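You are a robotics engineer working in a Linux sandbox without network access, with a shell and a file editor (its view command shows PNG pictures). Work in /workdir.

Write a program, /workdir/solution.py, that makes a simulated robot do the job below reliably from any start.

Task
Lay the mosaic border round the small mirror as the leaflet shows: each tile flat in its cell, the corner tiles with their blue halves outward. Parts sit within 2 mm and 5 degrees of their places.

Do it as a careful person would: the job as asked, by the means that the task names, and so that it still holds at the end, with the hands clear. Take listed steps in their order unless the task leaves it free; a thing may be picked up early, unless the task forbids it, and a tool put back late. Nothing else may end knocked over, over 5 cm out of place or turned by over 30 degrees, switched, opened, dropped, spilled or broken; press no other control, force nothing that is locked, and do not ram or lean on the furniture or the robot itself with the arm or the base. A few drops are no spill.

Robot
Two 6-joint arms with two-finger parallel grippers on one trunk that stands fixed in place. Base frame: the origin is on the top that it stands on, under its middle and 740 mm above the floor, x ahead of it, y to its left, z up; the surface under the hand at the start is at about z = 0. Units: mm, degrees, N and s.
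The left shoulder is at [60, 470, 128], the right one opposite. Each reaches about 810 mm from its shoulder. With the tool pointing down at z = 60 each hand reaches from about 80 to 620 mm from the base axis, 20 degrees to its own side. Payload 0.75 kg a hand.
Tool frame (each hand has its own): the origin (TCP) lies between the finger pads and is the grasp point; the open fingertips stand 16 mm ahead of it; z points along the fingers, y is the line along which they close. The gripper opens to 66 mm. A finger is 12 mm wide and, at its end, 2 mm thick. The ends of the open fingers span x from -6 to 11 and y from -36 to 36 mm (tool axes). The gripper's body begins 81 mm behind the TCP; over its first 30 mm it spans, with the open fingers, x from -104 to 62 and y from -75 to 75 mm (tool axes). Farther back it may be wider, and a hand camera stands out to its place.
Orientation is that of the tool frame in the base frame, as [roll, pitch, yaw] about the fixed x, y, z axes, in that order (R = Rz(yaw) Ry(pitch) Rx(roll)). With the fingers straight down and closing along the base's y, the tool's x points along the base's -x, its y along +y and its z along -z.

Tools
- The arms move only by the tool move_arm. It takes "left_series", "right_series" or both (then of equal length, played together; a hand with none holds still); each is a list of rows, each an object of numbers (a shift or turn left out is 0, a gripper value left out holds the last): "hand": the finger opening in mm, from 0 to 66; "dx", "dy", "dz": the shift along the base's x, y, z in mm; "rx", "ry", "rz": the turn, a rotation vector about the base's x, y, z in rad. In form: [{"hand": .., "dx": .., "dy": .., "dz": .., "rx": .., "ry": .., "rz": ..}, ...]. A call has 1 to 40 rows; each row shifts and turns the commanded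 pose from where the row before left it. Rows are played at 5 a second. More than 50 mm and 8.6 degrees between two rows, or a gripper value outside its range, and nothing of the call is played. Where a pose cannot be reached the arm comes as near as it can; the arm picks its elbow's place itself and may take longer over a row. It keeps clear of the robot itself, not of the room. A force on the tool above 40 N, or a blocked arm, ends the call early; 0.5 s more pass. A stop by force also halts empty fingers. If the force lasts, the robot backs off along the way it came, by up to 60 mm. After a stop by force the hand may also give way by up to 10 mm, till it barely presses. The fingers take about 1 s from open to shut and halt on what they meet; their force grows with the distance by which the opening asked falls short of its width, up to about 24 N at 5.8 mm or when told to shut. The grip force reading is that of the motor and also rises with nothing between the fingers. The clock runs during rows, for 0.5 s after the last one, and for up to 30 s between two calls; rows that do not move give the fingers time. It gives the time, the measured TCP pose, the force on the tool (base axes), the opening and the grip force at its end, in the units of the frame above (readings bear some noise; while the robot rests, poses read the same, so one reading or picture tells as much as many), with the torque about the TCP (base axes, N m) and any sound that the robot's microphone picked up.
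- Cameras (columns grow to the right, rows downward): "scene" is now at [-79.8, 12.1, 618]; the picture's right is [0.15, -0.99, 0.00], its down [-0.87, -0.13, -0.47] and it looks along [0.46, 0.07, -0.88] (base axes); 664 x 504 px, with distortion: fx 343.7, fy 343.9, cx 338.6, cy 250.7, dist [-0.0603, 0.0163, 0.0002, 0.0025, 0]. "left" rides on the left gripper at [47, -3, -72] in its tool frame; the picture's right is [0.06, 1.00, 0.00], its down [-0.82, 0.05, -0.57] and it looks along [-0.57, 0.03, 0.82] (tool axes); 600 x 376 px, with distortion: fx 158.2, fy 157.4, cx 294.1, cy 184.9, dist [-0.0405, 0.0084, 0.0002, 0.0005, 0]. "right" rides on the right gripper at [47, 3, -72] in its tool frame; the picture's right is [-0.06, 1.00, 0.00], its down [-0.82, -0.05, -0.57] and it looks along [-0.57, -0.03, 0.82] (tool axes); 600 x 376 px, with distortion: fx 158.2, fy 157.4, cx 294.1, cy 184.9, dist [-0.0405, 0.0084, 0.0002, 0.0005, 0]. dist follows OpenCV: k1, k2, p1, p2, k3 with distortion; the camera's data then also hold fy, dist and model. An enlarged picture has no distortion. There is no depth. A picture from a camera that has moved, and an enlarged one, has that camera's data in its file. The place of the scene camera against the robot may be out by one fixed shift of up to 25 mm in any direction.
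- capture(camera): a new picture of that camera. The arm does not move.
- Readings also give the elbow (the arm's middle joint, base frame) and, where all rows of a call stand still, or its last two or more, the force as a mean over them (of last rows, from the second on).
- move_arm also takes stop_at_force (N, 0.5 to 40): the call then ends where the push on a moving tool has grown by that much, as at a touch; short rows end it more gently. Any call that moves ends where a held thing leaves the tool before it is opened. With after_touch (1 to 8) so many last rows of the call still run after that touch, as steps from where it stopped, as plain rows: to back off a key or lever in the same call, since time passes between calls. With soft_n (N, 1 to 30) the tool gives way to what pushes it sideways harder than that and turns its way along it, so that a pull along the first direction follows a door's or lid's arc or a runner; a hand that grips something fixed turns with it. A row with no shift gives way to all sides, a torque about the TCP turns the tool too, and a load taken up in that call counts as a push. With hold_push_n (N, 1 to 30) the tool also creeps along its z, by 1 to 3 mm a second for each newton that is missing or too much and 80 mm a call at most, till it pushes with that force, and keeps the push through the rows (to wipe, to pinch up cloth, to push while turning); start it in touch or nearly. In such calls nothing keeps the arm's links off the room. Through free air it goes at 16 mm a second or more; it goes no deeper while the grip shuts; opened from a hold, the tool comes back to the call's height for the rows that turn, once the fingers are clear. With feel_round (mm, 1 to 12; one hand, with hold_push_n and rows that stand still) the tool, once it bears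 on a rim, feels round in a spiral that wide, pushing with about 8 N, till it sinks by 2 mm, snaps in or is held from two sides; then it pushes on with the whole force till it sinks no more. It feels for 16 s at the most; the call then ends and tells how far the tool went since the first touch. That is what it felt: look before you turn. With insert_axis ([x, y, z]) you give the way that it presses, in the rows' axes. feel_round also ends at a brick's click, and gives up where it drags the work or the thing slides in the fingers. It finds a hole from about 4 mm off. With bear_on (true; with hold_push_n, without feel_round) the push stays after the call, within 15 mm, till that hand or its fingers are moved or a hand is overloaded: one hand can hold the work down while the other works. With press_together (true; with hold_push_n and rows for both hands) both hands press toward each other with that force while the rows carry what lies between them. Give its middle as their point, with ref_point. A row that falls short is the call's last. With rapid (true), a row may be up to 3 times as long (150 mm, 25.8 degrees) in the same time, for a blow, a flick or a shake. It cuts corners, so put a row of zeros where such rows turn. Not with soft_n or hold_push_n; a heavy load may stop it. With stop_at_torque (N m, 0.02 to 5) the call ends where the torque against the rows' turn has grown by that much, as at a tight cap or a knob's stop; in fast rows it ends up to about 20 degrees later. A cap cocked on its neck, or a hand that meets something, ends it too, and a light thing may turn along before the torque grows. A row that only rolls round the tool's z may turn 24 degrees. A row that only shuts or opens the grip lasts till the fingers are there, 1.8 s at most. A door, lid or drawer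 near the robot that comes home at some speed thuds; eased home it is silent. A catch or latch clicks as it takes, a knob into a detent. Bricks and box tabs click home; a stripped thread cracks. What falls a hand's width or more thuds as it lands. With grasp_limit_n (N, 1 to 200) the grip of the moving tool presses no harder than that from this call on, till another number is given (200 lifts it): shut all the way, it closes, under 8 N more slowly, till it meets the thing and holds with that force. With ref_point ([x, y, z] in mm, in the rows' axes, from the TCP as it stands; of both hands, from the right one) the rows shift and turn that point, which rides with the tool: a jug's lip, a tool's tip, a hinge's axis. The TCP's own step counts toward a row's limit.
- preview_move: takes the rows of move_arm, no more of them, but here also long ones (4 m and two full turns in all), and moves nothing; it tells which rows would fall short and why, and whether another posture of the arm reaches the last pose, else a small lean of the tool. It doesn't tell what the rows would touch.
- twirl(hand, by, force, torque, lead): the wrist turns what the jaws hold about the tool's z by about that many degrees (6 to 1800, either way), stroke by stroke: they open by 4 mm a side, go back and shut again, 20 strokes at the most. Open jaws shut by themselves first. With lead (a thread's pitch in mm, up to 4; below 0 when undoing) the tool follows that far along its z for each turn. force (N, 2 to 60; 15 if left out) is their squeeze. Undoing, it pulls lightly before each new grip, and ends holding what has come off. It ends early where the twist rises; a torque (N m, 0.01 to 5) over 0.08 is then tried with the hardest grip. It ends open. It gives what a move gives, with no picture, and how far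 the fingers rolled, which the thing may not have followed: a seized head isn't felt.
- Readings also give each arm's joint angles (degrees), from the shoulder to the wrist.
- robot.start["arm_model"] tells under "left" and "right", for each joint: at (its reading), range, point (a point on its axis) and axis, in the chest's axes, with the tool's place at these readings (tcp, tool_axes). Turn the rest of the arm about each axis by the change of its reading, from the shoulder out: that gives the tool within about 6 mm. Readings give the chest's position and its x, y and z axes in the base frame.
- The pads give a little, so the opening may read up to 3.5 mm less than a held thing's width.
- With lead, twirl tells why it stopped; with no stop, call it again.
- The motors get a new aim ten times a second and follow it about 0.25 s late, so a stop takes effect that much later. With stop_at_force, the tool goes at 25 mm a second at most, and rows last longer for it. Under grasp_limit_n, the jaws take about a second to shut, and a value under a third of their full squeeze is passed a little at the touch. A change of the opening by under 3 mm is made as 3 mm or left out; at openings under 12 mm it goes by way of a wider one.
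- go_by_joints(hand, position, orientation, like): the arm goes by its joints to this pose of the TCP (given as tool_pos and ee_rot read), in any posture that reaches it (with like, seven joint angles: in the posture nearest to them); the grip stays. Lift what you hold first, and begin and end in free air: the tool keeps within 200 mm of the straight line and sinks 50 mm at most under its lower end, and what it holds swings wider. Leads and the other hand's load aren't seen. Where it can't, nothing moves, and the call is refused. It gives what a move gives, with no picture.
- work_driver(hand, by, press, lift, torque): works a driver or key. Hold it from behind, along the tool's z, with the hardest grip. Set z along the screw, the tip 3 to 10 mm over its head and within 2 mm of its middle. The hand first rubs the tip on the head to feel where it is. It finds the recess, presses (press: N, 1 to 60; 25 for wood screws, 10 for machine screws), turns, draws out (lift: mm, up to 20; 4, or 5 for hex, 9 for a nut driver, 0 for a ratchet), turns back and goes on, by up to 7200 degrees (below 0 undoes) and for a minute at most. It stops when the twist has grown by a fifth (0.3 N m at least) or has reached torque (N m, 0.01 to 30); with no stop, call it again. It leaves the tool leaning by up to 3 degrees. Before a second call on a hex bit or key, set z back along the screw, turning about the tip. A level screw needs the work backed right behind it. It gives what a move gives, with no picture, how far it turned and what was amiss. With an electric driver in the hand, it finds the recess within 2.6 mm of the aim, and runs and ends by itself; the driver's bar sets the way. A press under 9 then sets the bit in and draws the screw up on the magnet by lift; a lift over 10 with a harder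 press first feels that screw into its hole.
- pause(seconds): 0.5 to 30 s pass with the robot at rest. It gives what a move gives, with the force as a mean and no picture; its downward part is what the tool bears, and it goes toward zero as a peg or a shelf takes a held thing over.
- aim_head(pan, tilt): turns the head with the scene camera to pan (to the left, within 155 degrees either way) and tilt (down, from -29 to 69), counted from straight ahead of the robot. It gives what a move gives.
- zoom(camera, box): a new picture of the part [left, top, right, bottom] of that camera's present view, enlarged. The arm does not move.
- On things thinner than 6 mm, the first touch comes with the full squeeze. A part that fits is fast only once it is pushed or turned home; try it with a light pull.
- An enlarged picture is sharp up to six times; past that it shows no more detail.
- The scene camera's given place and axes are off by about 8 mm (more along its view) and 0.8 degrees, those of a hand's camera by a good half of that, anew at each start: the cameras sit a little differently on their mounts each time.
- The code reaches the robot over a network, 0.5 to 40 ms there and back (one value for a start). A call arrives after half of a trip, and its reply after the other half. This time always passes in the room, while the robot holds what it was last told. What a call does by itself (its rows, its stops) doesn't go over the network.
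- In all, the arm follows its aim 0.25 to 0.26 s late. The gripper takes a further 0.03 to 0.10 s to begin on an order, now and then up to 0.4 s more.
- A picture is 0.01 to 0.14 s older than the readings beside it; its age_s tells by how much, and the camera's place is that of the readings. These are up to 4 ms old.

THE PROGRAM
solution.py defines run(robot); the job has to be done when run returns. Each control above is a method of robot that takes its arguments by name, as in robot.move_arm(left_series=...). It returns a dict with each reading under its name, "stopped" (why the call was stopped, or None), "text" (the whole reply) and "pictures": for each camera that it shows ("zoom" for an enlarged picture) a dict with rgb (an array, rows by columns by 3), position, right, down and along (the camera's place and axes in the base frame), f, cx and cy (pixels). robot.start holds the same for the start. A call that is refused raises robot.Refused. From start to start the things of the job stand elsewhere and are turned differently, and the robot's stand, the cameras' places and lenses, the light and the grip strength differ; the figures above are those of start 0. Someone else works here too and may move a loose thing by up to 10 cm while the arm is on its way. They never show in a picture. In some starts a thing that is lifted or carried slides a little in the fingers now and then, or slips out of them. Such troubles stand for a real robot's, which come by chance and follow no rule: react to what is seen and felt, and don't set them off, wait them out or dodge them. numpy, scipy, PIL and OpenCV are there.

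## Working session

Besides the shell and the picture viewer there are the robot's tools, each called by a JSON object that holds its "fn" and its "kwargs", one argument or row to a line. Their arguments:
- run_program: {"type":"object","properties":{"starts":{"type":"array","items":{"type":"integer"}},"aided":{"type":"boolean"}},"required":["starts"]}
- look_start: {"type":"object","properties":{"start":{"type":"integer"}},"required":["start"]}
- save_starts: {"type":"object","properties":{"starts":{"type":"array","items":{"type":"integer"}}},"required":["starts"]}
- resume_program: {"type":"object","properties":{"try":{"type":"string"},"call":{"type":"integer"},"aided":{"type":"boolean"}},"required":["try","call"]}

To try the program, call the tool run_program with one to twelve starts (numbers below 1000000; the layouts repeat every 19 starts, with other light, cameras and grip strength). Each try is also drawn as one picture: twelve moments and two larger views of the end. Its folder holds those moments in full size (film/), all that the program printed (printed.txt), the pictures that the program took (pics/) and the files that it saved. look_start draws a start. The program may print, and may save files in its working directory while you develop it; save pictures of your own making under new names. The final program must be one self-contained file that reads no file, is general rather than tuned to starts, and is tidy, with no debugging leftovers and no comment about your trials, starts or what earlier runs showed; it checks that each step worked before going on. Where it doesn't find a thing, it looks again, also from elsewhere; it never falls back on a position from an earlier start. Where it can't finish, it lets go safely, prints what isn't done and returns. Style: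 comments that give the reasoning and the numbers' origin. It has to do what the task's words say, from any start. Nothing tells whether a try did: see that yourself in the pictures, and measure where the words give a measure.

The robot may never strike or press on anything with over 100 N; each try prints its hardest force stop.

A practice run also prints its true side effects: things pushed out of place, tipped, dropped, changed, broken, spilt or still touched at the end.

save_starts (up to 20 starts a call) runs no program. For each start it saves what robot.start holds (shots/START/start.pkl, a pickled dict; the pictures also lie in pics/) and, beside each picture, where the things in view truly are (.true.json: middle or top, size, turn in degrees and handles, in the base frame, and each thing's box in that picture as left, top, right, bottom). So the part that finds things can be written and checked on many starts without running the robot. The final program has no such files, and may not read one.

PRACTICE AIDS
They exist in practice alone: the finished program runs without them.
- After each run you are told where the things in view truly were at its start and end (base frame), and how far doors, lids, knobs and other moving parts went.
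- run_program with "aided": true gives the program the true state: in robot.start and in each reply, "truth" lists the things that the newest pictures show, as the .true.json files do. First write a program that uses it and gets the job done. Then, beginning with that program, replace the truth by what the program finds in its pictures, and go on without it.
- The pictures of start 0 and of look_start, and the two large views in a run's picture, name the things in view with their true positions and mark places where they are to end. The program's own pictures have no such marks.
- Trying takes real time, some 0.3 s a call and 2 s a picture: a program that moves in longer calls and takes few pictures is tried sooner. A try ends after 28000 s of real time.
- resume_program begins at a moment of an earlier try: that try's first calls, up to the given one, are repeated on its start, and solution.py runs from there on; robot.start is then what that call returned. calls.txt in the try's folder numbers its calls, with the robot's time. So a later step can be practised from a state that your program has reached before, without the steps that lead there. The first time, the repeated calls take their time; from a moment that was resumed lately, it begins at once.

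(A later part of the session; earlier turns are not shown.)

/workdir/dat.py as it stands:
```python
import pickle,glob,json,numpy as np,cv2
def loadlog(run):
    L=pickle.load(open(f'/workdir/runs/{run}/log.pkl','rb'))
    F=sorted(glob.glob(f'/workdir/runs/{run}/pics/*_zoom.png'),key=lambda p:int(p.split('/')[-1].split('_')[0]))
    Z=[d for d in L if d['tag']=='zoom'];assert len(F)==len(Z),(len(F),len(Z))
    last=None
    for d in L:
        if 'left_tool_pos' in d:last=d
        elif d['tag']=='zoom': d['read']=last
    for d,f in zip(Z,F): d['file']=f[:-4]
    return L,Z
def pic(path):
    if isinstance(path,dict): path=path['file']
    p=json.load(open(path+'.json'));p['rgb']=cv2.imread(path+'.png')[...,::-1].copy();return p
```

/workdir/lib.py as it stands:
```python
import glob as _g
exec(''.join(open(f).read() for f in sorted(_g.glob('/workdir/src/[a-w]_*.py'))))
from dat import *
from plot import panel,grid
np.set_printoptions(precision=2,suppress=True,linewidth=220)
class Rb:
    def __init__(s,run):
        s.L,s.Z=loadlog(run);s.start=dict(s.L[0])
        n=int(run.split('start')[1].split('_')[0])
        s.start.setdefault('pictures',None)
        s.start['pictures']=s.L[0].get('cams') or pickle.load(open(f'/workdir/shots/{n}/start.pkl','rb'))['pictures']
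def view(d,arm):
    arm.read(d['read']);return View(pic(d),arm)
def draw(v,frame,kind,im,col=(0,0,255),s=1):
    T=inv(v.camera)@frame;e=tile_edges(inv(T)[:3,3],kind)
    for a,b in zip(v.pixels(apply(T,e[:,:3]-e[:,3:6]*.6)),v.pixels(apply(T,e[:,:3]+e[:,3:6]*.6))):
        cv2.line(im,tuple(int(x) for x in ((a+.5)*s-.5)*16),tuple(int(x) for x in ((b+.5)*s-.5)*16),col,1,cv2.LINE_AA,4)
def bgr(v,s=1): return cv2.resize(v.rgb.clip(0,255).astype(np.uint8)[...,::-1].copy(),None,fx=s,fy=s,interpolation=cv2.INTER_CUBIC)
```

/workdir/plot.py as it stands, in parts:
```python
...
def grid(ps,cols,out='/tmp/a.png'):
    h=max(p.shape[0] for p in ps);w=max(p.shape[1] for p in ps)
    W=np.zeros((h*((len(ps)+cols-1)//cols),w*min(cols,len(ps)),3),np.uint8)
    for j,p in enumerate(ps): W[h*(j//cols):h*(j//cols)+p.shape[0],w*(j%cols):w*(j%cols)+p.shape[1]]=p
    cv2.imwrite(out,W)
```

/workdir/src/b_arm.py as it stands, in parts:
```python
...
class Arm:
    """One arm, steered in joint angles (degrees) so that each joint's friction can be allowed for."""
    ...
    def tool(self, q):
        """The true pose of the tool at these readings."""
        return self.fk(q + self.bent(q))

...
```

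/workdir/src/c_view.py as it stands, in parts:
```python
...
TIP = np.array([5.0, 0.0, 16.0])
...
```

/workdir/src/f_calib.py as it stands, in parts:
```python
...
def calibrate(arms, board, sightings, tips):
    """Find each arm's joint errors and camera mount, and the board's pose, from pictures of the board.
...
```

{"fn": "run_program", "kwargs": {
  "starts": [0,3,12],
  "aided": true
}}

```text
start 0: the program ran to its end; ended at 818 s after 877 calls; force stops 2, the hardest at 43 N; side effects: none; picture: runs/009_start0/film.png
truly, at the start (base frame, mm): small mirror board middle [290.0, 13.0, 17.0], turned -2.0 degrees; two-colour corner tile middle [210.0, 333.0, 13.0], turned -26.0 degrees; two-colour corner tile middle [405.0, -213.0, 16.0], turned -91.0 degrees; two-colour corner tile middle [447.0, -58.0, 16.0], turned -11.0 degrees; two-colour corner tile middle [388.0, 337.0, 14.0], turned 45.0 degrees; teal mosaic tile middle [422.0, 227.0, 16.0], turned -138.0 degrees; yellow mosaic tile middle [235.0, 216.0, 16.0], turned 108.0 degrees; blue mosaic tile middle [441.0, -157.0, 16.0], turned -62.0 degrees; teal mosaic tile middle [206.0, -204.0, 12.0], turned 80.0 degrees; yellow mosaic tile middle [384.0, -159.0, 16.0], turned 46.0 degrees; blue mosaic tile middle [216.0, 283.0, 16.0], turned -5.0 degrees; white mosaic tile middle [427.0, 146.0, 16.0], turned 113.0 degrees; teal mosaic tile middle [311.0, -291.0, 16.0], turned -50.0 degrees; yellow mosaic tile middle [265.0, -129.0, 16.0], turned 63.0 degrees; blue mosaic tile middle [335.0, 229.0, 16.0], turned -86.0 degrees; teal mosaic tile middle [335.0, 163.0, 16.0], turned -99.0 degrees
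truly, at the end (base frame, mm): small mirror board middle [290.0, 13.0, 17.0], turned -2.0 degrees; two-colour corner tile middle [210.0, 333.0, 13.0], turned -26.0 degrees; two-colour corner tile middle [211.0, -47.0, 28.0], turned -2.0 degrees; two-colour corner tile middle [365.0, -51.0, 28.0], turned 88.0 degrees; two-colour corner tile middle [369.0, 72.0, 28.0], turned 178.0 degrees; teal mosaic tile middle [342.0, 99.0, 28.0], turned -156.0 degrees; yellow mosaic tile middle [369.0, 42.0, 28.0], turned 178.0 degrees; blue mosaic tile middle [306.0, -58.0, 39.0], turned 177.0 degrees; teal mosaic tile middle [334.0, -51.0, 28.0], turned 88.0 degrees; yellow mosaic tile middle [272.0, -49.0, 28.0], turned -92.0 degrees; blue mosaic tile middle [302.0, -50.0, 29.0], turned -2.0 degrees; white mosaic tile middle [367.0, -20.0, 28.0], turned 178.0 degrees; teal mosaic tile middle [241.0, -48.0, 28.0], turned 88.0 degrees; yellow mosaic tile middle [211.0, -15.0, 28.0], turned -2.0 degrees; blue mosaic tile middle [277.0, 76.0, 28.0], turned 178.0 degrees; teal mosaic tile middle [338.0, 73.0, 28.0], turned 178.0 degrees
6 open 26.9
   board change [0.1  0.   0.13] [-0.02  0.01  0.05] 20 25
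   low [-0.08  0.13  0.28  0.21 -0.43 -0.07]
   held [ 1.54 -0.15 12.12] change [-0.03 -0.01 -0.04] [-0.05 -0.02  0.02] borne 0.87 open 26.9
   board change [-0.03 -0.11  0.07] [-0.01  0.02  0.06] 20 25
   down [-0.07  0.14  0.19  0.24 -0.5  -0.11]
   LAID (5, 1) [0.47 0.05 0.17] [-0.2  -0.32  0.08] 0.93 TRUE tilt 0 z [22.0, 33.0]
white [ 425.74 -302.8    15.  ] call 831
  plan right 0.4 True tool yaw -103 tilt 0
   tile white [ 425.09 -302.82   17.56] yaw -16.0 tilt 0.7 borne 0.94 sure 1.00
   tile white [ 424.62 -302.71   17.82] yaw -15.9 tilt 0.7 borne 0.93 sure 1.00
   gripped 26.9 off [ 0.17 -0.36  0.61]
   held [-0.94  0.09 16.36] change [ 0.1  -0.84 -0.97] [ 1.16 -0.92  0.5 ] borne 0.76 open 26.9
  lay (0, 3) 2
   held [-0.96  0.36 16.31] change [ 0.26 -0.01  0.05] [ 0.06  0.14 -0.17] borne 0.80 open 26.9
   board change [-1.29 -0.06  0.42] [ 0.74 -0.16  0.07] 36 36
   high [ 1.42  0.8  17.25 -0.58 -0.37 -0.5 ]
   held [-0.95  0.49 16.33] change [ 0.14  0.01 -0.02] [-0.07  0.06  0.03] borne 0.75 open 26.9
   board change [-0.15  0.14 -0.29] [-0.02 -0.07  0.03] 20 20
   low [-0.83  1.8   4.87 -0.01 -0.03 -0.14]
   held [-0.89  0.5  16.3 ] change [0.01 0.06 0.03] [-0.44  0.03 -0.07] borne 0.72 open 26.9
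   board change [ 0.23 -0.02  0.01] [ 0.01 -0.02 -0.  ] 23 23
   low [ 0.67  0.43  3.55  0.14 -0.33  0.09]
   held [-0.83  0.49 16.28] change [-0.01  0.05  0.01] [-0.57  0.06 -0.05] borne 0.75 open 26.9
   board change [-0.23 -0.17  0.07] [ 0.02 -0.   -0.03] 23 23
   low [ 0.28  0.15  3.89  0.59 -0.3  -0.02]
   held [-0.8   0.48 16.29] change [-0.01  0.03 -0.01] [-0.55  0.07 -0.01] borne 0.76 open 26.9
   board change [0.09 0.1  0.03] [0.   0.01 0.03] 24 24
   low [ 0.42  0.63  4.33  1.34 -0.47 -0.05]
   held [-0.79  0.47 16.31] change [-0.01  0.02 -0.02] [-0.5   0.08 -0.02] borne 0.78 open 26.9
   board change [ 0.14 -0.12 -0.05] [ 0.01 -0.   -0.09] 24 24
   low [ 0.42  0.53  4.65  1.82 -0.44  0.01]
   held [-0.79  0.45 16.34] change [-0.02  0.   -0.03] [-0.4   0.07 -0.02] borne 0.80 open 26.9
   board change [-0.07  0.32 -0.14] [-0.01 -0.01  0.04] 20 20
   low [ 0.06  0.85  3.86  2.34 -0.39  0.05]
   held [-0.82  0.41 16.4 ] change [-0.04 -0.04 -0.06] [-0.29  0.01 -0.03] borne 0.81 open 26.9
   board change [-0.22  0.26 -0.01] [ 0.  -0.   0.1] 15 15
   down [-0.15 -0.49  0.15  2.12 -0.21 -0.07]
   LAID (0, 3) [-0.07 -0.51  0.06] [ 0.63  0.12 -0.09] 0.90 TRUE tilt 0 z [22.0, 33.0]

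start 3: the program ran to its end; ended at 860 s after 982 calls; force stops 3, the hardest at 41 N; side effects: none; picture: runs/009_start3/film.png
truly, at the start (base frame, mm): small mirror board middle [335.0, 58.0, 17.0], turned -90.0 degrees; two-colour corner tile middle [381.0, 369.0, 16.0], turned 59.0 degrees; two-colour corner tile middle [405.0, -163.0, 16.0], turned -91.0 degrees; two-colour corner tile middle [335.0, -163.0, 16.0], turned -81.0 degrees; two-colour corner tile middle [209.0, 364.0, 13.0], turned 165.0 degrees; teal mosaic tile middle [412.0, 202.0, 16.0], turned 2.0 degrees; yellow mosaic tile middle [218.0, 286.0, 16.0], turned -56.0 degrees; blue mosaic tile middle [423.0, -73.0, 16.0], turned 126.0 degrees; teal mosaic tile middle [405.0, -229.0, 16.0], turned 86.0 degrees; yellow mosaic tile middle [327.0, 224.0, 16.0], turned -35.0 degrees; blue mosaic tile middle [312.0, 359.0, 16.0], turned 108.0 degrees; white mosaic tile middle [450.0, 264.0, 16.0], turned -1.0 degrees; teal mosaic tile middle [204.0, -245.0, 11.0], turned 103.0 degrees; yellow mosaic tile middle [211.0, 67.0, 14.0], turned 161.0 degrees; blue mosaic tile middle [335.0, 279.0, 16.0], turned -86.0 degrees; yellow mosaic tile middle [210.0, -30.0, 13.0], turned 87.0 degrees
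truly, at the end (base frame, mm): small mirror board middle [332.0, 60.0, 17.0], turned -92.0 degrees; two-colour corner tile middle [273.0, 140.0, 28.0], turned -91.0 degrees; two-colour corner tile middle [268.0, -16.0, 28.0], turned -2.0 degrees; two-colour corner tile middle [392.0, -20.0, 28.0], turned 88.0 degrees; two-colour corner tile middle [396.0, 136.0, 28.0], turned 178.0 degrees; teal mosaic tile middle [395.0, 104.0, 28.0], turned -2.0 degrees; yellow mosaic tile middle [303.0, 138.0, 28.0], turned 178.0 degrees; blue mosaic tile middle [266.0, 48.0, 49.0], turned -89.0 degrees; teal mosaic tile middle [269.0, 16.0, 28.0], turned 88.0 degrees; yellow mosaic tile middle [393.0, 41.0, 39.0], turned -95.0 degrees; blue mosaic tile middle [263.0, 47.0, 38.0], turned 93.0 degrees; teal mosaic tile middle [272.0, 108.0, 28.0], turned 178.0 degrees; yellow mosaic tile middle [161.0, 71.0, 6.0], turned 180.0 degrees; blue mosaic tile middle [271.0, 46.0, 28.0], turned -92.0 degrees; teal mosaic tile middle [392.0, 12.0, 28.0], turned -2.0 degrees; yellow mosaic tile middle [394.0, 42.0, 28.0], turned -3.0 degrees
 open 26.9
   board change [ 0.13 -0.2   0.3 ] [0.04 0.03 0.02] 20 21
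   down [-0.22  0.62  1.41 -0.09 -0.2  -0.08]
   held [-1.23  0.08 15.68] change [-0.   -0.01  0.05] [ 0.07 -0.   -0.03] borne 0.90 open 26.9
   board change [ 0.26  0.2  -0.  ] [ 0.01 -0.03 -0.02] 18 18
   low [ 0.06  0.6   3.72  0.17 -0.48 -0.16]
   held [-1.21  0.07 15.66] change [ 0.01 -0.02  0.02] [ 0.02  0.01 -0.01] borne 0.90 open 26.9
   board change [-0.14 -0.03  0.01] [ 0.   -0.03  0.02] 18 18
   low [ 0.25  0.64  3.98  0.19 -0.55 -0.2 ]
   held [-1.26  0.05 15.58] change [0.01 0.06 0.07] [ 0.18 -0.03 -0.06] borne 0.91 open 26.9
   board change [ 0.08  0.15 -0.05] [ 0.   -0.03 -0.08] 15 15
   down [-0.48 -0.94  1.32 -0.03 -0.15 -0.2 ]
   LAID (0, 3) [-0.4  -0.47  0.86] [ 1.99 -0.05  0.06] 0.98 TRUE tilt 0 z [22.0, 33.0]
white [ 285.15 -216.47   15.  ] call 945
  plan right 0.4 True tool yaw 160 tilt 0
   tile white [ 283.93 -212.47   22.3 ] yaw 68.9 tilt 0.8 borne 0.98 sure 1.00
   tile white [ 284.57 -212.71   22.54] yaw 68.9 tilt 0.4 borne 0.93 sure 1.00
   gripped 26.9 off [ 0.75 -0.56 -0.03]
   held [-1.22  0.21 17.09] change [-0.21  0.51 -1.06] [ 2.36 -0.69 -0.53] borne 0.86 open 26.9
  lay (5, 1) 2
   held [-1.28  0.13 17.18] change [ 0.07  0.05 -0.1 ] [-0.04  0.19 -0.01] borne 0.73 open 26.9
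   board change [ 0.2  -0.72  2.33] [-0.06 -0.14 -0.27] 24 29
   high [ 2.55 -1.36 10.7  -0.05 -0.69 -0.03]
   held [-1.32  0.23 17.23] change [-0.1   0.04 -0.05] [ 0.07 -0.04  0.03] borne 0.87 open 26.9
   board change [-0.01  0.21 -0.04] [ 0.02 -0.02  0.15] 21 22
   low [-0.79 -0.48  2.52 -0.1   0.18  0.11]
   held [-1.29  0.24 17.22] change [-0.01 -0.03  0.02] [ 0.09 -0.01  0.02] borne 0.83 open 26.9
   board change [ 0.02 -0.12 -0.08] [ 0.03  0.   -0.26] 21 23
   low [ 0.15  1.45  4.93  0.16 -0.01  0.18]
   held [-1.33  0.21 17.18] change [0.03 0.04 0.04] [ 0.2  -0.05 -0.04] borne 0.85 open 26.9
   board change [-0.18  0.02  0.05] [ 0.01 -0.04  0.23] 19 21
   low [ 1.4  -0.84  0.66 -0.25 -0.44 -0.23]
   held [-1.36  0.22 17.23] change [-0.01  0.03 -0.05] [0.11 0.01 0.02] borne 0.87 open 26.9
   board change [ 0.2  -0.19 -0.07] [ 0.01  0.01 -0.15] 21 23
   low [-0.58  0.37  4.44 -0.27 -0.03  0.29]
   held [-1.36  0.21 17.17] change [0.01 0.01 0.06] [ 0.12 -0.04 -0.01] borne 0.86 open 26.9
   board change [-0.1   0.16  0.  ] [ 0.01 -0.03  0.17] 19 21
   down [-0.33 -0.04 -0.56 -0.58 -0.36  0.06]
   LAID (5, 1) [-0.73 -0.   -0.28] [-1.64 -0.33 -0.15] 0.99 TRUE tilt 0 z [22.0, 33.0]

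start 12: the program crashed; ended at 53 s after 46 calls; force stops 0; side effects: none; picture: runs/009_start12/film.png
truly, at the start (base frame, mm): small mirror board middle [275.0, 62.0, 17.0], turned -180.0 degrees; two-colour corner tile middle [385.0, 367.0, 16.0], turned 77.0 degrees; two-colour corner tile middle [365.0, -50.0, 16.0], turned 88.0 degrees; two-colour corner tile middle [285.0, -163.0, 16.0], turned -81.0 degrees; two-colour corner tile middle [211.0, 368.0, 16.0], turned -175.0 degrees; teal mosaic tile middle [355.0, 279.0, 16.0], turned 88.0 degrees; yellow mosaic tile middle [307.0, 341.0, 16.0], turned -103.0 degrees; blue mosaic tile middle [351.0, -138.0, 16.0], turned -147.0 degrees; yellow mosaic tile middle [174.0, 185.0, 16.0], turned 3.0 degrees; blue mosaic tile middle [236.0, 266.0, 16.0], turned 42.0 degrees; white mosaic tile middle [398.0, 226.0, 16.0], turned 3.0 degrees; teal mosaic tile middle [357.0, -238.0, 16.0], turned -85.0 degrees; blue mosaic tile middle [285.0, 279.0, 16.0], turned -86.0 degrees; teal mosaic tile middle [296.0, 181.0, 16.0], turned 45.0 degrees; yellow mosaic tile middle [191.0, -112.0, 16.0], turned 139.0 degrees; blue mosaic tile middle [408.0, -223.0, 14.0], turned -72.0 degrees
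truly, at the end (base frame, mm): small mirror board middle [275.0, 62.0, 17.0], turned -180.0 degrees; two-colour corner tile middle [385.0, 367.0, 16.0], turned 77.0 degrees; two-colour corner tile middle [365.0, -50.0, 16.0], turned 88.0 degrees; two-colour corner tile middle [285.0, -163.0, 16.0], turned -81.0 degrees; two-colour corner tile middle [211.0, 368.0, 16.0], turned -175.0 degrees; teal mosaic tile middle [355.0, 279.0, 16.0], turned 88.0 degrees; yellow mosaic tile middle [307.0, 341.0, 16.0], turned -103.0 degrees; blue mosaic tile middle [351.0, -138.0, 16.0], turned -147.0 degrees; teal mosaic tile middle [150.0, -179.0, 6.0], turned -90.0 degrees; yellow mosaic tile middle [174.0, 185.0, 16.0], turned 3.0 degrees; blue mosaic tile middle [236.0, 266.0, 16.0], turned 42.0 degrees; white mosaic tile middle [398.0, 226.0, 16.0], turned 3.0 degrees; teal mosaic tile middle [357.0, -238.0, 16.0], turned -85.0 degrees; blue mosaic tile middle [285.0, 279.0, 16.0], turned -86.0 degrees; teal mosaic tile middle [296.0, 181.0, 16.0], turned 45.0 degrees; yellow mosaic tile middle [191.0, -112.0, 16.0], turned 139.0 degrees
left tips 3.06959646888898 [-9.27  6.12  3.66 -0.   -0.    0.    0.13] [ 41.14 -11.97 -72.43]
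   board [288.66  56.32  20.36] 0.6 3.9 (207, 221)
   board [271.09  54.65  24.  ] 0.3 1.1 (210, 210)
   board [258.42  54.82  23.25] 1.9 0.6 (154, 157)
   board [254.98  65.54  22.88] -0.9 1.1 (183, 188)
   board [261.36  57.53  24.68] -1.2 1.1 (148, 148)
   board [262.36  56.45  24.76] -1.4 0.8 (141, 141)
right tips 4519.394412148063 [  8.93 -12.83  86.16  -0.03  -0.39  -0.25 -36.76] [8.08 9.25 6.09]
right tips 6771.772231947578 [ -7.03 -20.1  114.96  -0.02  -0.23  -0.13 -13.2 ] [-1.54 -7.36 33.82]
right tips 3772.614203946864 [ -7.56  -7.75  74.23   0.     0.15  -0.04 -33.23] [11.76 -7.04 -6.62]
right tips 6742.414891343572 [  1.32 -26.88 122.78  -0.     0.07  -0.17  -8.43] [-0.99  1.03 44.11]
Traceback (most recent call last):
  File "solution.py", line 1158, in run
    Job(robot).work()
    ~~~~~~~~~~~~~~~^^
  File "solution.py", line 1133, in work
    self.prepare()
    ~~~~~~~~~~~~^^
  File "solution.py", line 809, in prepare
    tips[arm.name] = self.see_fingers(arm)
                     ~~~~~~~~~~~~~~~~^^^^^
  File "solution.py", line 802, in see_fingers
    raise Trouble("the fingertips can't be made out")
<run_path>.Trouble: the fingertips can't be made out
```

```bash
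cd /workdir; grep -v -e '^   held' -e '^   board change' runs/009_start0/printed.txt | cut -c1-170 | head -150; cat runs/009_start12/printed.txt | head -3 | cut -c1-200
```

```text
left tips 1.9450857325990862 [-3.13  2.34 -4.68 -0.    0.   -0.01  0.16] [ 46.59  -5.89 -77.48]
   board [280.25   8.51  26.12] -0.0 4.5 (227, 247)
   board [295.93  13.8   24.45] 1.0 1.4 (195, 213)
   board [299.03  18.58  23.28] 2.2 1.3 (146, 170)
   board [295.93  26.    23.83] -0.7 1.1 (164, 191)
   board [300.66  22.    25.01] -0.7 0.9 (156, 168)
   board [301.71  22.74  24.99] -0.9 0.7 (151, 151)
right tips 1.8582843907343287 [ 7.95  2.45  2.78 -0.    0.    0.    0.31] [ 43.61  10.47 -71.12]
   board [288.02  19.55  28.28] -0.1 2.1 (210, 218)
   board [289.12  16.85  23.58] -0.3 0.7 (196, 203)
   board [285.29  10.49  24.21] -4.7 1.1 (147, 147)
   board [285.57  12.11  25.08] -2.9 1.3 (166, 191)
   board [289.61  13.08  25.87] -2.9 1.0 (142, 144)
   board [288.86   9.23  24.38] -2.3 1.1 (131, 131)
calibrated [286.86  14.14  28.34] -2.2045755654425694 0.3865874169695047 [0.58 0.69 0.94 0.87 0.75 1.17 0.72 0.75 1.36 0.83 1.03 1.04]
    [ 1.75  0.49 -0.53 -4.29  0.48 -1.34  0.03  0.06] [ 49.3   -6.04 -81.78]
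    [ 0.4   0.49 -0.26 -1.27  0.85  2.18 -0.34 -0.1 ] [ 45.31  11.29 -75.26]
  loose blue [ 440. -155.] 1.8
  loose blue [ 263. -213.] 1.2
  loose blue [336. 231.] 1.6
  loose blue [216. 287.] 1.3
  loose corner [ 404. -213.] 1.9
  loose corner [447. -55.] 1.0
  loose corner [386. 338.] 0.3
  loose corner [209. 337.] 0.2
  loose teal [ 310. -292.] 1.3
  loose teal [ 203. -203.] 1.1
  loose teal [335. 169.] 2.1
  loose teal [422. 228.] 1.3
  loose white [ 426. -303.] 1.1
  loose white [427. 145.] 1.6
  loose yellow [ 383. -157.] 1.9
  loose yellow [ 263. -127.] 1.6
  loose yellow [127. -95.] 0.4
  loose yellow [232. 219.] 1.0
corner [ 404.1  -213.32   15.  ] call 63
  plan right 0.3 True tool yaw 91 tilt 0
   tile corner [ 402.21 -211.22   17.69] yaw 88.5 tilt 0.6 borne 0.96 sure 1.00
   tile corner [ 402.02 -211.29   17.65] yaw 88.5 tilt 0.6 borne 0.93 sure 1.00
   gripped 26.9 off [ 0.51 -0.45 -0.65]
ROBOT SAYS 72 stopped in row 2 (right hand): the held thing left the tool; the commanded pose is now the measured one | 5.0] / right joints allow a turn about the tool's 
TROUBLE stopped in row 2 (right hand): the held thing left the tool; the commanded pose is now the measured one
corner [447.15 -55.12  15.  ] call 74
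  plan right 0.2 True tool yaw 171 tilt 0
   tile corner [442.38 -57.37  17.06] yaw 169.0 tilt 0.6 borne 0.98 sure 0.93
   tile corner [442.62 -57.56  18.08] yaw 168.5 tilt 1.0 borne 0.94 sure 1.00
   gripped 26.9 off [-0.7   1.51  3.64]
  lay (5, 0) 3
   high [ 0.35 -0.39 16.11 -0.41 -0.43  0.06]
   low [ 0.47  1.21  3.85 -0.31 -0.01 -0.01]
   low [ 0.4   0.8   2.9  -0.56 -0.09 -0.06]
   low [-0.36 -0.46  3.94 -0.96 -0.2   0.11]
   low [ 0.08  0.1   3.43 -0.71 -0.28  0.03]
   down [-0.46 -0.64 -1.18 -1.27  0.02  0.01]
   LAID (5, 0) [-0.55  0.14 -0.29] [-1.35 -0.71  0.38] 0.89 TRUE tilt 0 z [22.0, 33.0]
corner [ 402.02 -211.29   17.65] call 112
  plan right 0.1 True tool yaw 89 tilt 1
   tile corner [ 408.47 -211.12   17.59] yaw 88.8 tilt 0.9 borne 0.96 sure 1.00
   tile corner [ 408.17 -211.34   17.79] yaw 88.8 tilt 0.5 borne 0.92 sure 1.00
   gripped 26.9 off [-0.05  0.81  0.37]
  lay (0, 0) 2
   high [ 2.07  0.84 19.1  -0.37 -0.53 -0.07]
   low [ 0.3   0.96  5.76 -0.15 -0.41  0.22]
   low [ 0.17  0.4   1.8  -0.71 -0.31 -0.06]
   low [-0.04 -0.67  3.16 -1.04 -0.35  0.37]
   low [ 0.73  0.66  3.24 -0.72 -0.64  0.37]
   low [ 1.25  0.05  3.51 -0.96 -1.03  0.02]
   low [ 0.29  0.04  3.67 -1.05 -0.9  -0.14]
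   down [-0.2  -0.44 -0.79 -1.54 -0.17 -0.24]
   LAID (0, 0) [ 0.04 -0.32 -1.22] [ 0.02  0.55 -0.11] 0.96 TRUE tilt 0 z [22.0, 33.0]
corner [386.07 337.53  15.  ] call 155
  plan left 0.3 True tool yaw -128 tilt 0
   tile corner [386.77 336.39  18.84] yaw -131.2 tilt 28.9 borne 0.96 sure 1.00
  plan left 4.7 False tool yaw -130 tilt 22
   tile corner [386.88 337.82  19.2 ] yaw -131.2 tilt 30.1 borne 1.00 sure 1.00
   tile corner [386.89 337.82  18.78] yaw -130.8 tilt 29.4 borne 0.96 sure 1.00
   gripped 26.9 off [-0.24 -0.25  0.7 ]
  set down at [351.  327.   16.5] 0.0
corner [351.  327.   16.5] call 171
  plan left 0.1 True tool yaw 180 tilt 0
   tile corner [351.97 325.81  19.  ] yaw 179.5 tilt 0.7 borne 0.98 sure 1.00
   tile corner [352.29 325.68  19.44] yaw 179.4 tilt 0.5 borne 0.93 sure 1.00
   gripped 26.9 off [ 0.4  -0.64  0.64]
  lay (5, 4) 0
   high [-2.22 -2.09 18.14  0.78 -1.59 -0.26]
   low [-0.61  0.25  4.28  0.14 -0.52  0.4 ]
   low [ 0.42 -0.11  3.57  0.11 -0.85  0.03]
   down [ 0.22 -0.22 -2.53  0.03 -0.46 -0.08]
   LAID (5, 4) [ 0.38 -0.64 -0.16] [-0.31 -4.09 -0.26] 0.89 TRUE tilt 0 z [22.0, 33.0]
corner [209.03 336.73  15.  ] call 193
  plan left 0.9 True tool yaw -99 tilt 0
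   tile corner [206.66 344.82  60.52] yaw 70.3 tilt 76.3 borne 0.53 sure 0.68
TROUBLE the tile isn't where it was
  loose blue [334. 231.] 1.6
  loose blue [213. 287.] 1.3
  loose blue [ 440. -155.] 1.8
  loose blue [ 262. -213.] 1.3
  loose corner [366.  61.] 0.6
  loose corner [369. -64.] 0.4
  loose corner [205. -59.] 0.8
  loose corner [209. 337.] 0.2
  loose corner [364. -40.] 0.7
  loose corner [375.  86.] 0.4
  loose teal [331. 162.] 2.0
  loose teal [423. 228.] 1.4
  loose teal [ 308. -292.] 1.4
  loose teal [ 203. -203.] 1.0
  loose white [425. 143.] 1.5
  loose white [ 426. -303.] 1.2
  loose yellow [ 383. -157.] 2.5
  loose yellow [232. 219.] 1.0
  loose yellow [ 264. -127.] 1.6
  loose yellow [127. -94.] 0.3
corner [204.51 -59.32  15.  ] call 209
  plan right 6.9 True tool yaw -180 tilt 0
   tile corner [206.1  -45.94  30.  ] yaw 177.8 tilt 1.1 borne 0.90 sure 1.00
TROUBLE the tile isn't where it was
corner [368.51 -64.15  15.  ] call 212
  plan right 10.6 True tool yaw 87 tilt 0
TROUBLE the tile isn't where it was
corner [363.75 -40.04  15.  ] call 215
  plan right 10.6 True tool yaw -3 tilt 0
   tile corner [358.44 -49.49  43.54] yaw -93.5 tilt 6.6 borne 0.75 sure 0.96
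TROUBLE the tile isn't where it was
corner [366.34  60.92  15.  ] call 218
  plan left 11.5 True tool yaw -3 tilt 0
   tile corner [351.8   66.61  64.56] yaw -12.1 tilt 43.4 borne 0.51 sure 0.79
TROUBLE the tile isn't where it was
corner [209.05 336.94  15.  ] call 222
  plan left 0.9 True tool yaw -99 tilt 0
   tile corner [206.83 343.37  55.08] yaw 69.8 tilt 74.3 borne 0.46 sure 0.64
TROUBLE the tile isn't where it was
teal [331.49 161.51  15.  ] call 225
  plan left 0.1 True tool yaw 82 tilt 0
   tile teal [333.48 164.37  19.6 ] yaw -9.2 tilt 0.6 borne 0.96 sure 1.00
   tile teal [333.47 164.72  19.82] yaw -9.3 tilt 0.4 borne 0.95 sure 1.00
   gripped 26.9 off [-0.28  0.43  0.33]
  lay (4, 4) 0
   high [ 0.36 -0.51 18.49  0.24  0.04 -0.01]
   low [ 0.07 -0.49  3.21 -0.03 -0.17 -0.03]
   down [-0.07 -0.33  0.86  0.21 -0.14 -0.01]
   LAID (4, 4) [-0.27  0.04  0.02] [ 0.34 -0.49  0.03] 0.98 TRUE tilt 0 z [22.0, 33.0]
teal [422.52 227.68  15.  ] call 248
  plan left 0.1 True tool yaw -139 tilt 0
   tile teal [418.94 225.63  16.88] yaw 41.9 tilt 1.0 borne 0.91 sure 0.81
   tile teal [418.92 226.1   17.82] yaw 42.1 tilt 0.9 borne 0.79 sure 0.88
   gripped 26.9 off [0.14 0.07 0.84]
  lay (1, 0) 0
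ROBOT SAYS 257 stopped in row 8 (left hand): the held thing left the tool; the commanded pose is now the measured one |  430.9] / left joints allow a turn about the tool'
TROUBLE stopped in row 8 (left hand): the held thing left the tool; the commanded pose is now the measured one
left tips 3.06959646888898 [-9.27  6.12  3.66 -0.   -0.    0.    0.13] [ 41.14 -11.97 -72.43]
   board [288.66  56.32  20.36] 0.6 3.9 (207, 221)
   board [271.09  54.65  24.  ] 0.3 1.1 (210, 210)
```

```bash
cd /workdir; cat > /tmp/v3.py <<'E'
from lib import *
ims=[]
for r in('009_start12','009_start0'):
    rb=Rb(r)
    for d in [d for d in rb.Z if d['kind']=='finger'][:6:2]: ims.append(pic(d)['rgb'][...,::-1])
grid(ims,3)
E
PYTHONPATH=. python3 /tmp/v3.py; grep -h -e TROUBLE -e ROBOT -e tips -e calibrated runs/009_start{0,3}/printed.txt | cut -c1-260
```

```text
left tips 1.9450857325990862 [-3.13  2.34 -4.68 -0.    0.   -0.01  0.16] [ 46.59  -5.89 -77.48]
right tips 1.8582843907343287 [ 7.95  2.45  2.78 -0.    0.    0.    0.31] [ 43.61  10.47 -71.12]
calibrated [286.86  14.14  28.34] -2.2045755654425694 0.3865874169695047 [0.58 0.69 0.94 0.87 0.75 1.17 0.72 0.75 1.36 0.83 1.03 1.04]
ROBOT SAYS 72 stopped in row 2 (right hand): the held thing left the tool; the commanded pose is now the measured one | 5.0] / right joints allow a turn about the tool's z of: [230.0, -120.0] / chest position: [0.1, -0.1, 128.2] / chest axes: [[1.0, 0.0, 0.0],
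TROUBLE stopped in row 2 (right hand): the held thing left the tool; the commanded pose is now the measured one
TROUBLE the tile isn't where it was
TROUBLE the tile isn't where it was
TROUBLE the tile isn't where it was
TROUBLE the tile isn't where it was
TROUBLE the tile isn't where it was
TROUBLE the tile isn't where it was
ROBOT SAYS 257 stopped in row 8 (left hand): the held thing left the tool; the commanded pose is now the measured one |  430.9] / left joints allow a turn about the tool's z of: [60.0, -280.0] / chest position: [0.1, -0.1, 128.2] / chest axes: [[1.0, 0.0, 0.0]
TROUBLE stopped in row 8 (left hand): the held thing left the tool; the commanded pose is now the measured one
TROUBLE the fingers have missed the tile
TROUBLE the fingers have missed the tile
TROUBLE the tile isn't where it was
TROUBLE the tile isn't where it was
TROUBLE the tile isn't where it was
TROUBLE the tile isn't where it was
ROBOT SAYS 560 stopped in row 3 (left hand): the held thing left the tool; the commanded pose is now the measured one | 431.0] / left joints allow a turn about the tool's z of: [250.0, -100.0] / chest position: [0.1, -0.1, 128.2] / chest axes: [[1.0, 0.0, 0.0]
TROUBLE stopped in row 3 (left hand): the held thing left the tool; the commanded pose is now the measured one
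TROUBLE the fingers have missed the tile
ROBOT SAYS 702 stopped in row 1 (left hand): the held thing left the tool; the commanded pose is now the measured one | 431.0] / left joints allow a turn about the tool's z of: [230.0, -110.0] / chest position: [0.1, -0.1, 128.2] / chest axes: [[1.0, 0.0, 0.0]
TROUBLE stopped in row 1 (left hand): the held thing left the tool; the commanded pose is now the measured one
ROBOT SAYS 729 stopped in row 1 (right hand): the force on the tool passed its limit at 40 N (the readings are from after the stop); the commanded pose is now the measured one | .2] / chest axes: [[1.0, 0.0, 0.0001], [0.0, 1.0, 0.0], [-0.0001, 0.0, 1.0]] / hea
TROUBLE stopped in row 1 (right hand): the force on the tool passed its limit at 40 N (the readings are from after the stop); the commanded pose is now the measured one
ROBOT SAYS 750 stopped in row 1 (right hand): the force on the tool passed its limit at 43 N (the readings are from after the stop); the commanded pose is now the measured one | .2] / chest axes: [[1.0, 0.0, 0.0001], [0.0, 1.0, 0.0], [-0.0001, 0.0, 1.0]] / hea
TROUBLE stopped in row 1 (right hand): the force on the tool passed its limit at 43 N (the readings are from after the stop); the commanded pose is now the measured one
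TROUBLE the tile isn't where it was
TROUBLE the tile isn't where it was
TROUBLE the tile isn't where it was
TROUBLE the tile isn't where it was
TROUBLE the tile isn't where it was
TROUBLE the tile isn't where it was
left tips 1.7239408120746629 [ 0.38  6.14  6.07 -0.    0.   -0.    0.23] [ 40.33  -0.55 -70.64]
right tips 5437.032318600138 [  7.1  -17.99 101.74   0.04   0.62   0.2  -26.43] [ 3.42  7.41 21.49]
right tips 0.9416214105783083 [ 2.69  3.91  1.99 -0.   -0.    0.01  0.16] [ 42.88   5.38 -72.79]
calibrated [342.52  59.82  31.8 ] -89.90938541559531 0.5631229025254155 [1.1  0.58 0.98 1.48 0.53 1.19 1.   1.27 1.12 1.28 0.44 1.31]
ROBOT SAYS 439 stopped in row 1 (left hand): the force on the tool passed its limit at 40 N (the readings are from after the stop); the commanded pose is now the measured one | hest position: [0.0, 0.1, 128.0] / chest axes: [[1.0, 0.0, 0.0001], [0.0, 1.0, 0.0]
TROUBLE stopped in row 1 (left hand): the force on the tool passed its limit at 40 N (the readings are from after the stop); the commanded pose is now the measured one
TROUBLE the tile isn't where it was
TROUBLE the tile isn't where it was
TROUBLE the tile isn't where it was
TROUBLE the fingers have missed the tile
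TROUBLE the fingers have missed the tile
TROUBLE the board isn't where it was
ROBOT SAYS 645 stopped in row 2 (left hand): the held thing left the tool; the commanded pose is now the measured one | eft joints allow a turn about the tool's z of: [180.0, -160.0] / chest position: [0.0, 0.1, 128.0] / chest axes: [[1.0, 0.0, 0.0], [0.0, 1.0
TROUBLE stopped in row 2 (left hand): the held thing left the tool; the commanded pose is now the measured one
TROUBLE the fingers have missed the tile
TROUBLE the tile isn't where it was
ROBOT SAYS 670 stopped in row 2 (left hand): the held thing left the tool; the commanded pose is now the measured one | eft joints allow a turn about the tool's z of: [180.0, -160.0] / chest position: [0.0, 0.1, 128.0] / chest axes: [[1.0, 0.0, 0.0], [0.0, 1.0
TROUBLE stopped in row 2 (left hand): the held thing left the tool; the commanded pose is now the measured one
TROUBLE the fingers have missed the tile
ROBOT SAYS 718 stopped in row 1 (left hand): the force on the tool passed its limit at 40 N (the readings are from after the stop); the commanded pose is now the measured one | hest position: [0.0, 0.1, 128.0] / chest axes: [[1.0, 0.0, 0.0001], [0.0, 1.0, 0.0]
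TROUBLE stopped in row 1 (left hand): the force on the tool passed its limit at 40 N (the readings are from after the stop); the commanded pose is now the measured one
TROUBLE the board isn't where it was
TROUBLE the board isn't where it was
TROUBLE the arm fell short
TROUBLE the tile isn't where it was
TROUBLE the tile isn't where it was
TROUBLE the fingers have missed the tile
ROBOT SAYS 862 stopped in row 1 (right hand): the force on the tool passed its limit at 41 N (the readings are from after the stop); the commanded pose is now the measured one | est position: [0.0, 0.1, 128.0] / chest axes: [[1.0, 0.0, 0.0001], [0.0, 1.0, 0.0]
TROUBLE stopped in row 1 (right hand): the force on the tool passed its limit at 41 N (the readings are from after the stop); the commanded pose is now the measured one
TROUBLE the tile isn't where it was
TROUBLE the tile isn't where it was
TROUBLE the tile isn't where it wasTraceback (most recent call last):
  File "/tmp/v3.py", line 1, in <module>
    from lib import *
  File "/workdir/lib.py", line 2, in <module>
    exec(''.join(open(f).read() for f in sorted(_g.glob('/workdir/src/[a-w]_*.py'))))
    ~~~~^^^^^^^^^^^^^^^^^^^^^^^^^^^^^^^^^^^^^^^^^^^^^^^^^^^^^^^^^^^^^^^^^^^^^^^^^^^^^
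  File "<string>", line 3, in <module>
ModuleNotFoundError: No module named 'cv2'
```

View /tmp/a.png

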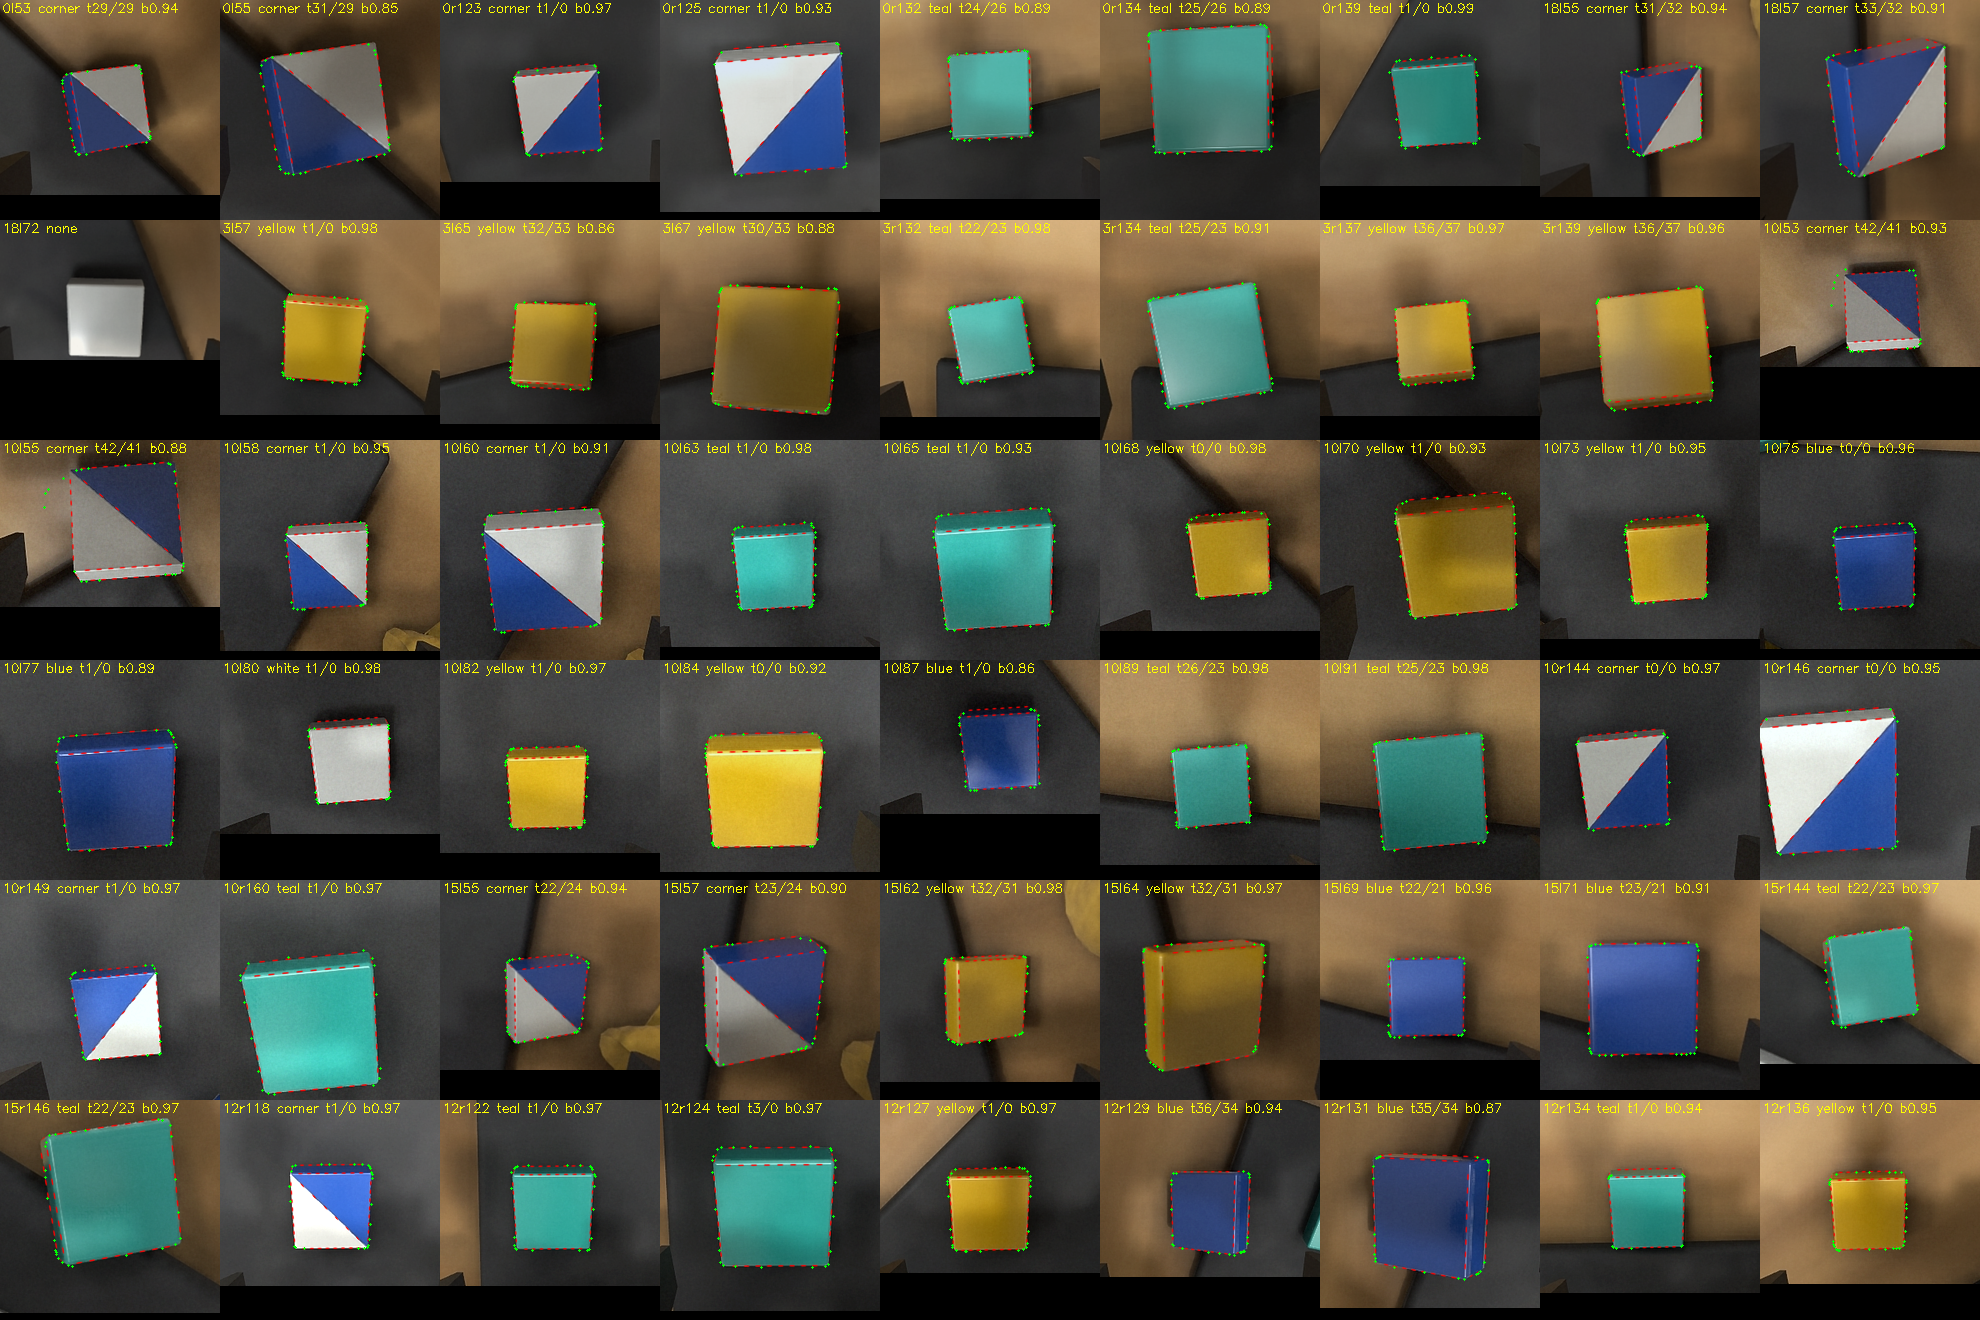

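```bash
cd /workdir; cat > v3.py <<'E'
from lib import *
ims=[]
for r in('009_start12','009_start3'):
    rb=Rb(r)
    for d in [d for d in rb.Z if d['kind']=='finger' and d['hand']=='right'][:4:2]: ims.append(pic(d)['rgb'][...,::-1])
rb=Rb('009_start0')
ims.append(pic([d for d in rb.Z if d['n']>=193][0])['rgb'][...,::-1])
ims.append(pic([d for d in rb.Z if d['kind']=='held'][1])['rgb'][...,::-1])
grid(ims,3)
for r in('009_start0','009_start3'):
    rb=Rb(r);c=[d for d in rb.L if 'cal' in d][0];arms={h:Arm(rb,h) for h in('left','right')}
    S=[(arms[s[0]],*s[1:]) for s in c['sightings']];a=S[0][0]
    for tx in (5,7,8,9,10):
        TIP[0]=tx;b,e=calibrate(list(arms.values()),a.tool(S[0][1])@a.given_mount@S[0][2],S,c['tips'])
        print(r,tx,b[:3,3],'%.2f'%np.mean(np.square(e)),[x.mount[:3,3] for x in arms.values()])
E
python3 v3.py
```

```text
009_start0 5 [286.86  14.15  28.34] 0.84 [array([ 49.3 ,  -6.04, -81.78]), array([ 45.31,  11.29, -75.26])]
009_start0 7 [285.98  13.87  25.23] 0.38 [array([ 49.75,  -5.86, -78.67]), array([ 45.88,  11.02, -72.39])]
009_start0 8 [285.55  13.73  23.68] 0.33 [array([ 49.98,  -5.77, -77.12]), array([ 46.17,  10.88, -70.95])]
009_start0 9 [285.12  13.58  22.12] 0.41 [array([ 50.21,  -5.68, -75.56]), array([ 46.47,  10.73, -69.51])]
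009_start0 10 [284.71  13.43  20.56] 0.62 [array([ 50.45,  -5.59, -74.  ]), array([ 46.77,  10.57, -68.07])]
009_start3 5 [342.53  59.82  31.8 ] 1.15 [array([ 41.83,  -0.45, -75.57]), array([ 44.33,   5.56, -77.74])]
009_start3 7 [341.46  59.07  29.85] 0.50 [array([ 42.38,  -0.4 , -72.32]), array([ 45.02,   5.41, -74.88])]
009_start3 8 [340.92  58.69  28.86] 0.40 [array([ 42.65,  -0.38, -70.7 ]), array([ 45.36,   5.33, -73.44])]
009_start3 9 [340.38  58.29  27.87] 0.45 [array([ 42.93,  -0.36, -69.07]), array([ 45.72,   5.25, -72.01])]
009_start3 10 [339.84  57.89  26.87] 0.65 [array([ 43.21,  -0.34, -67.45]), array([ 46.07,   5.16, -70.58])]
```

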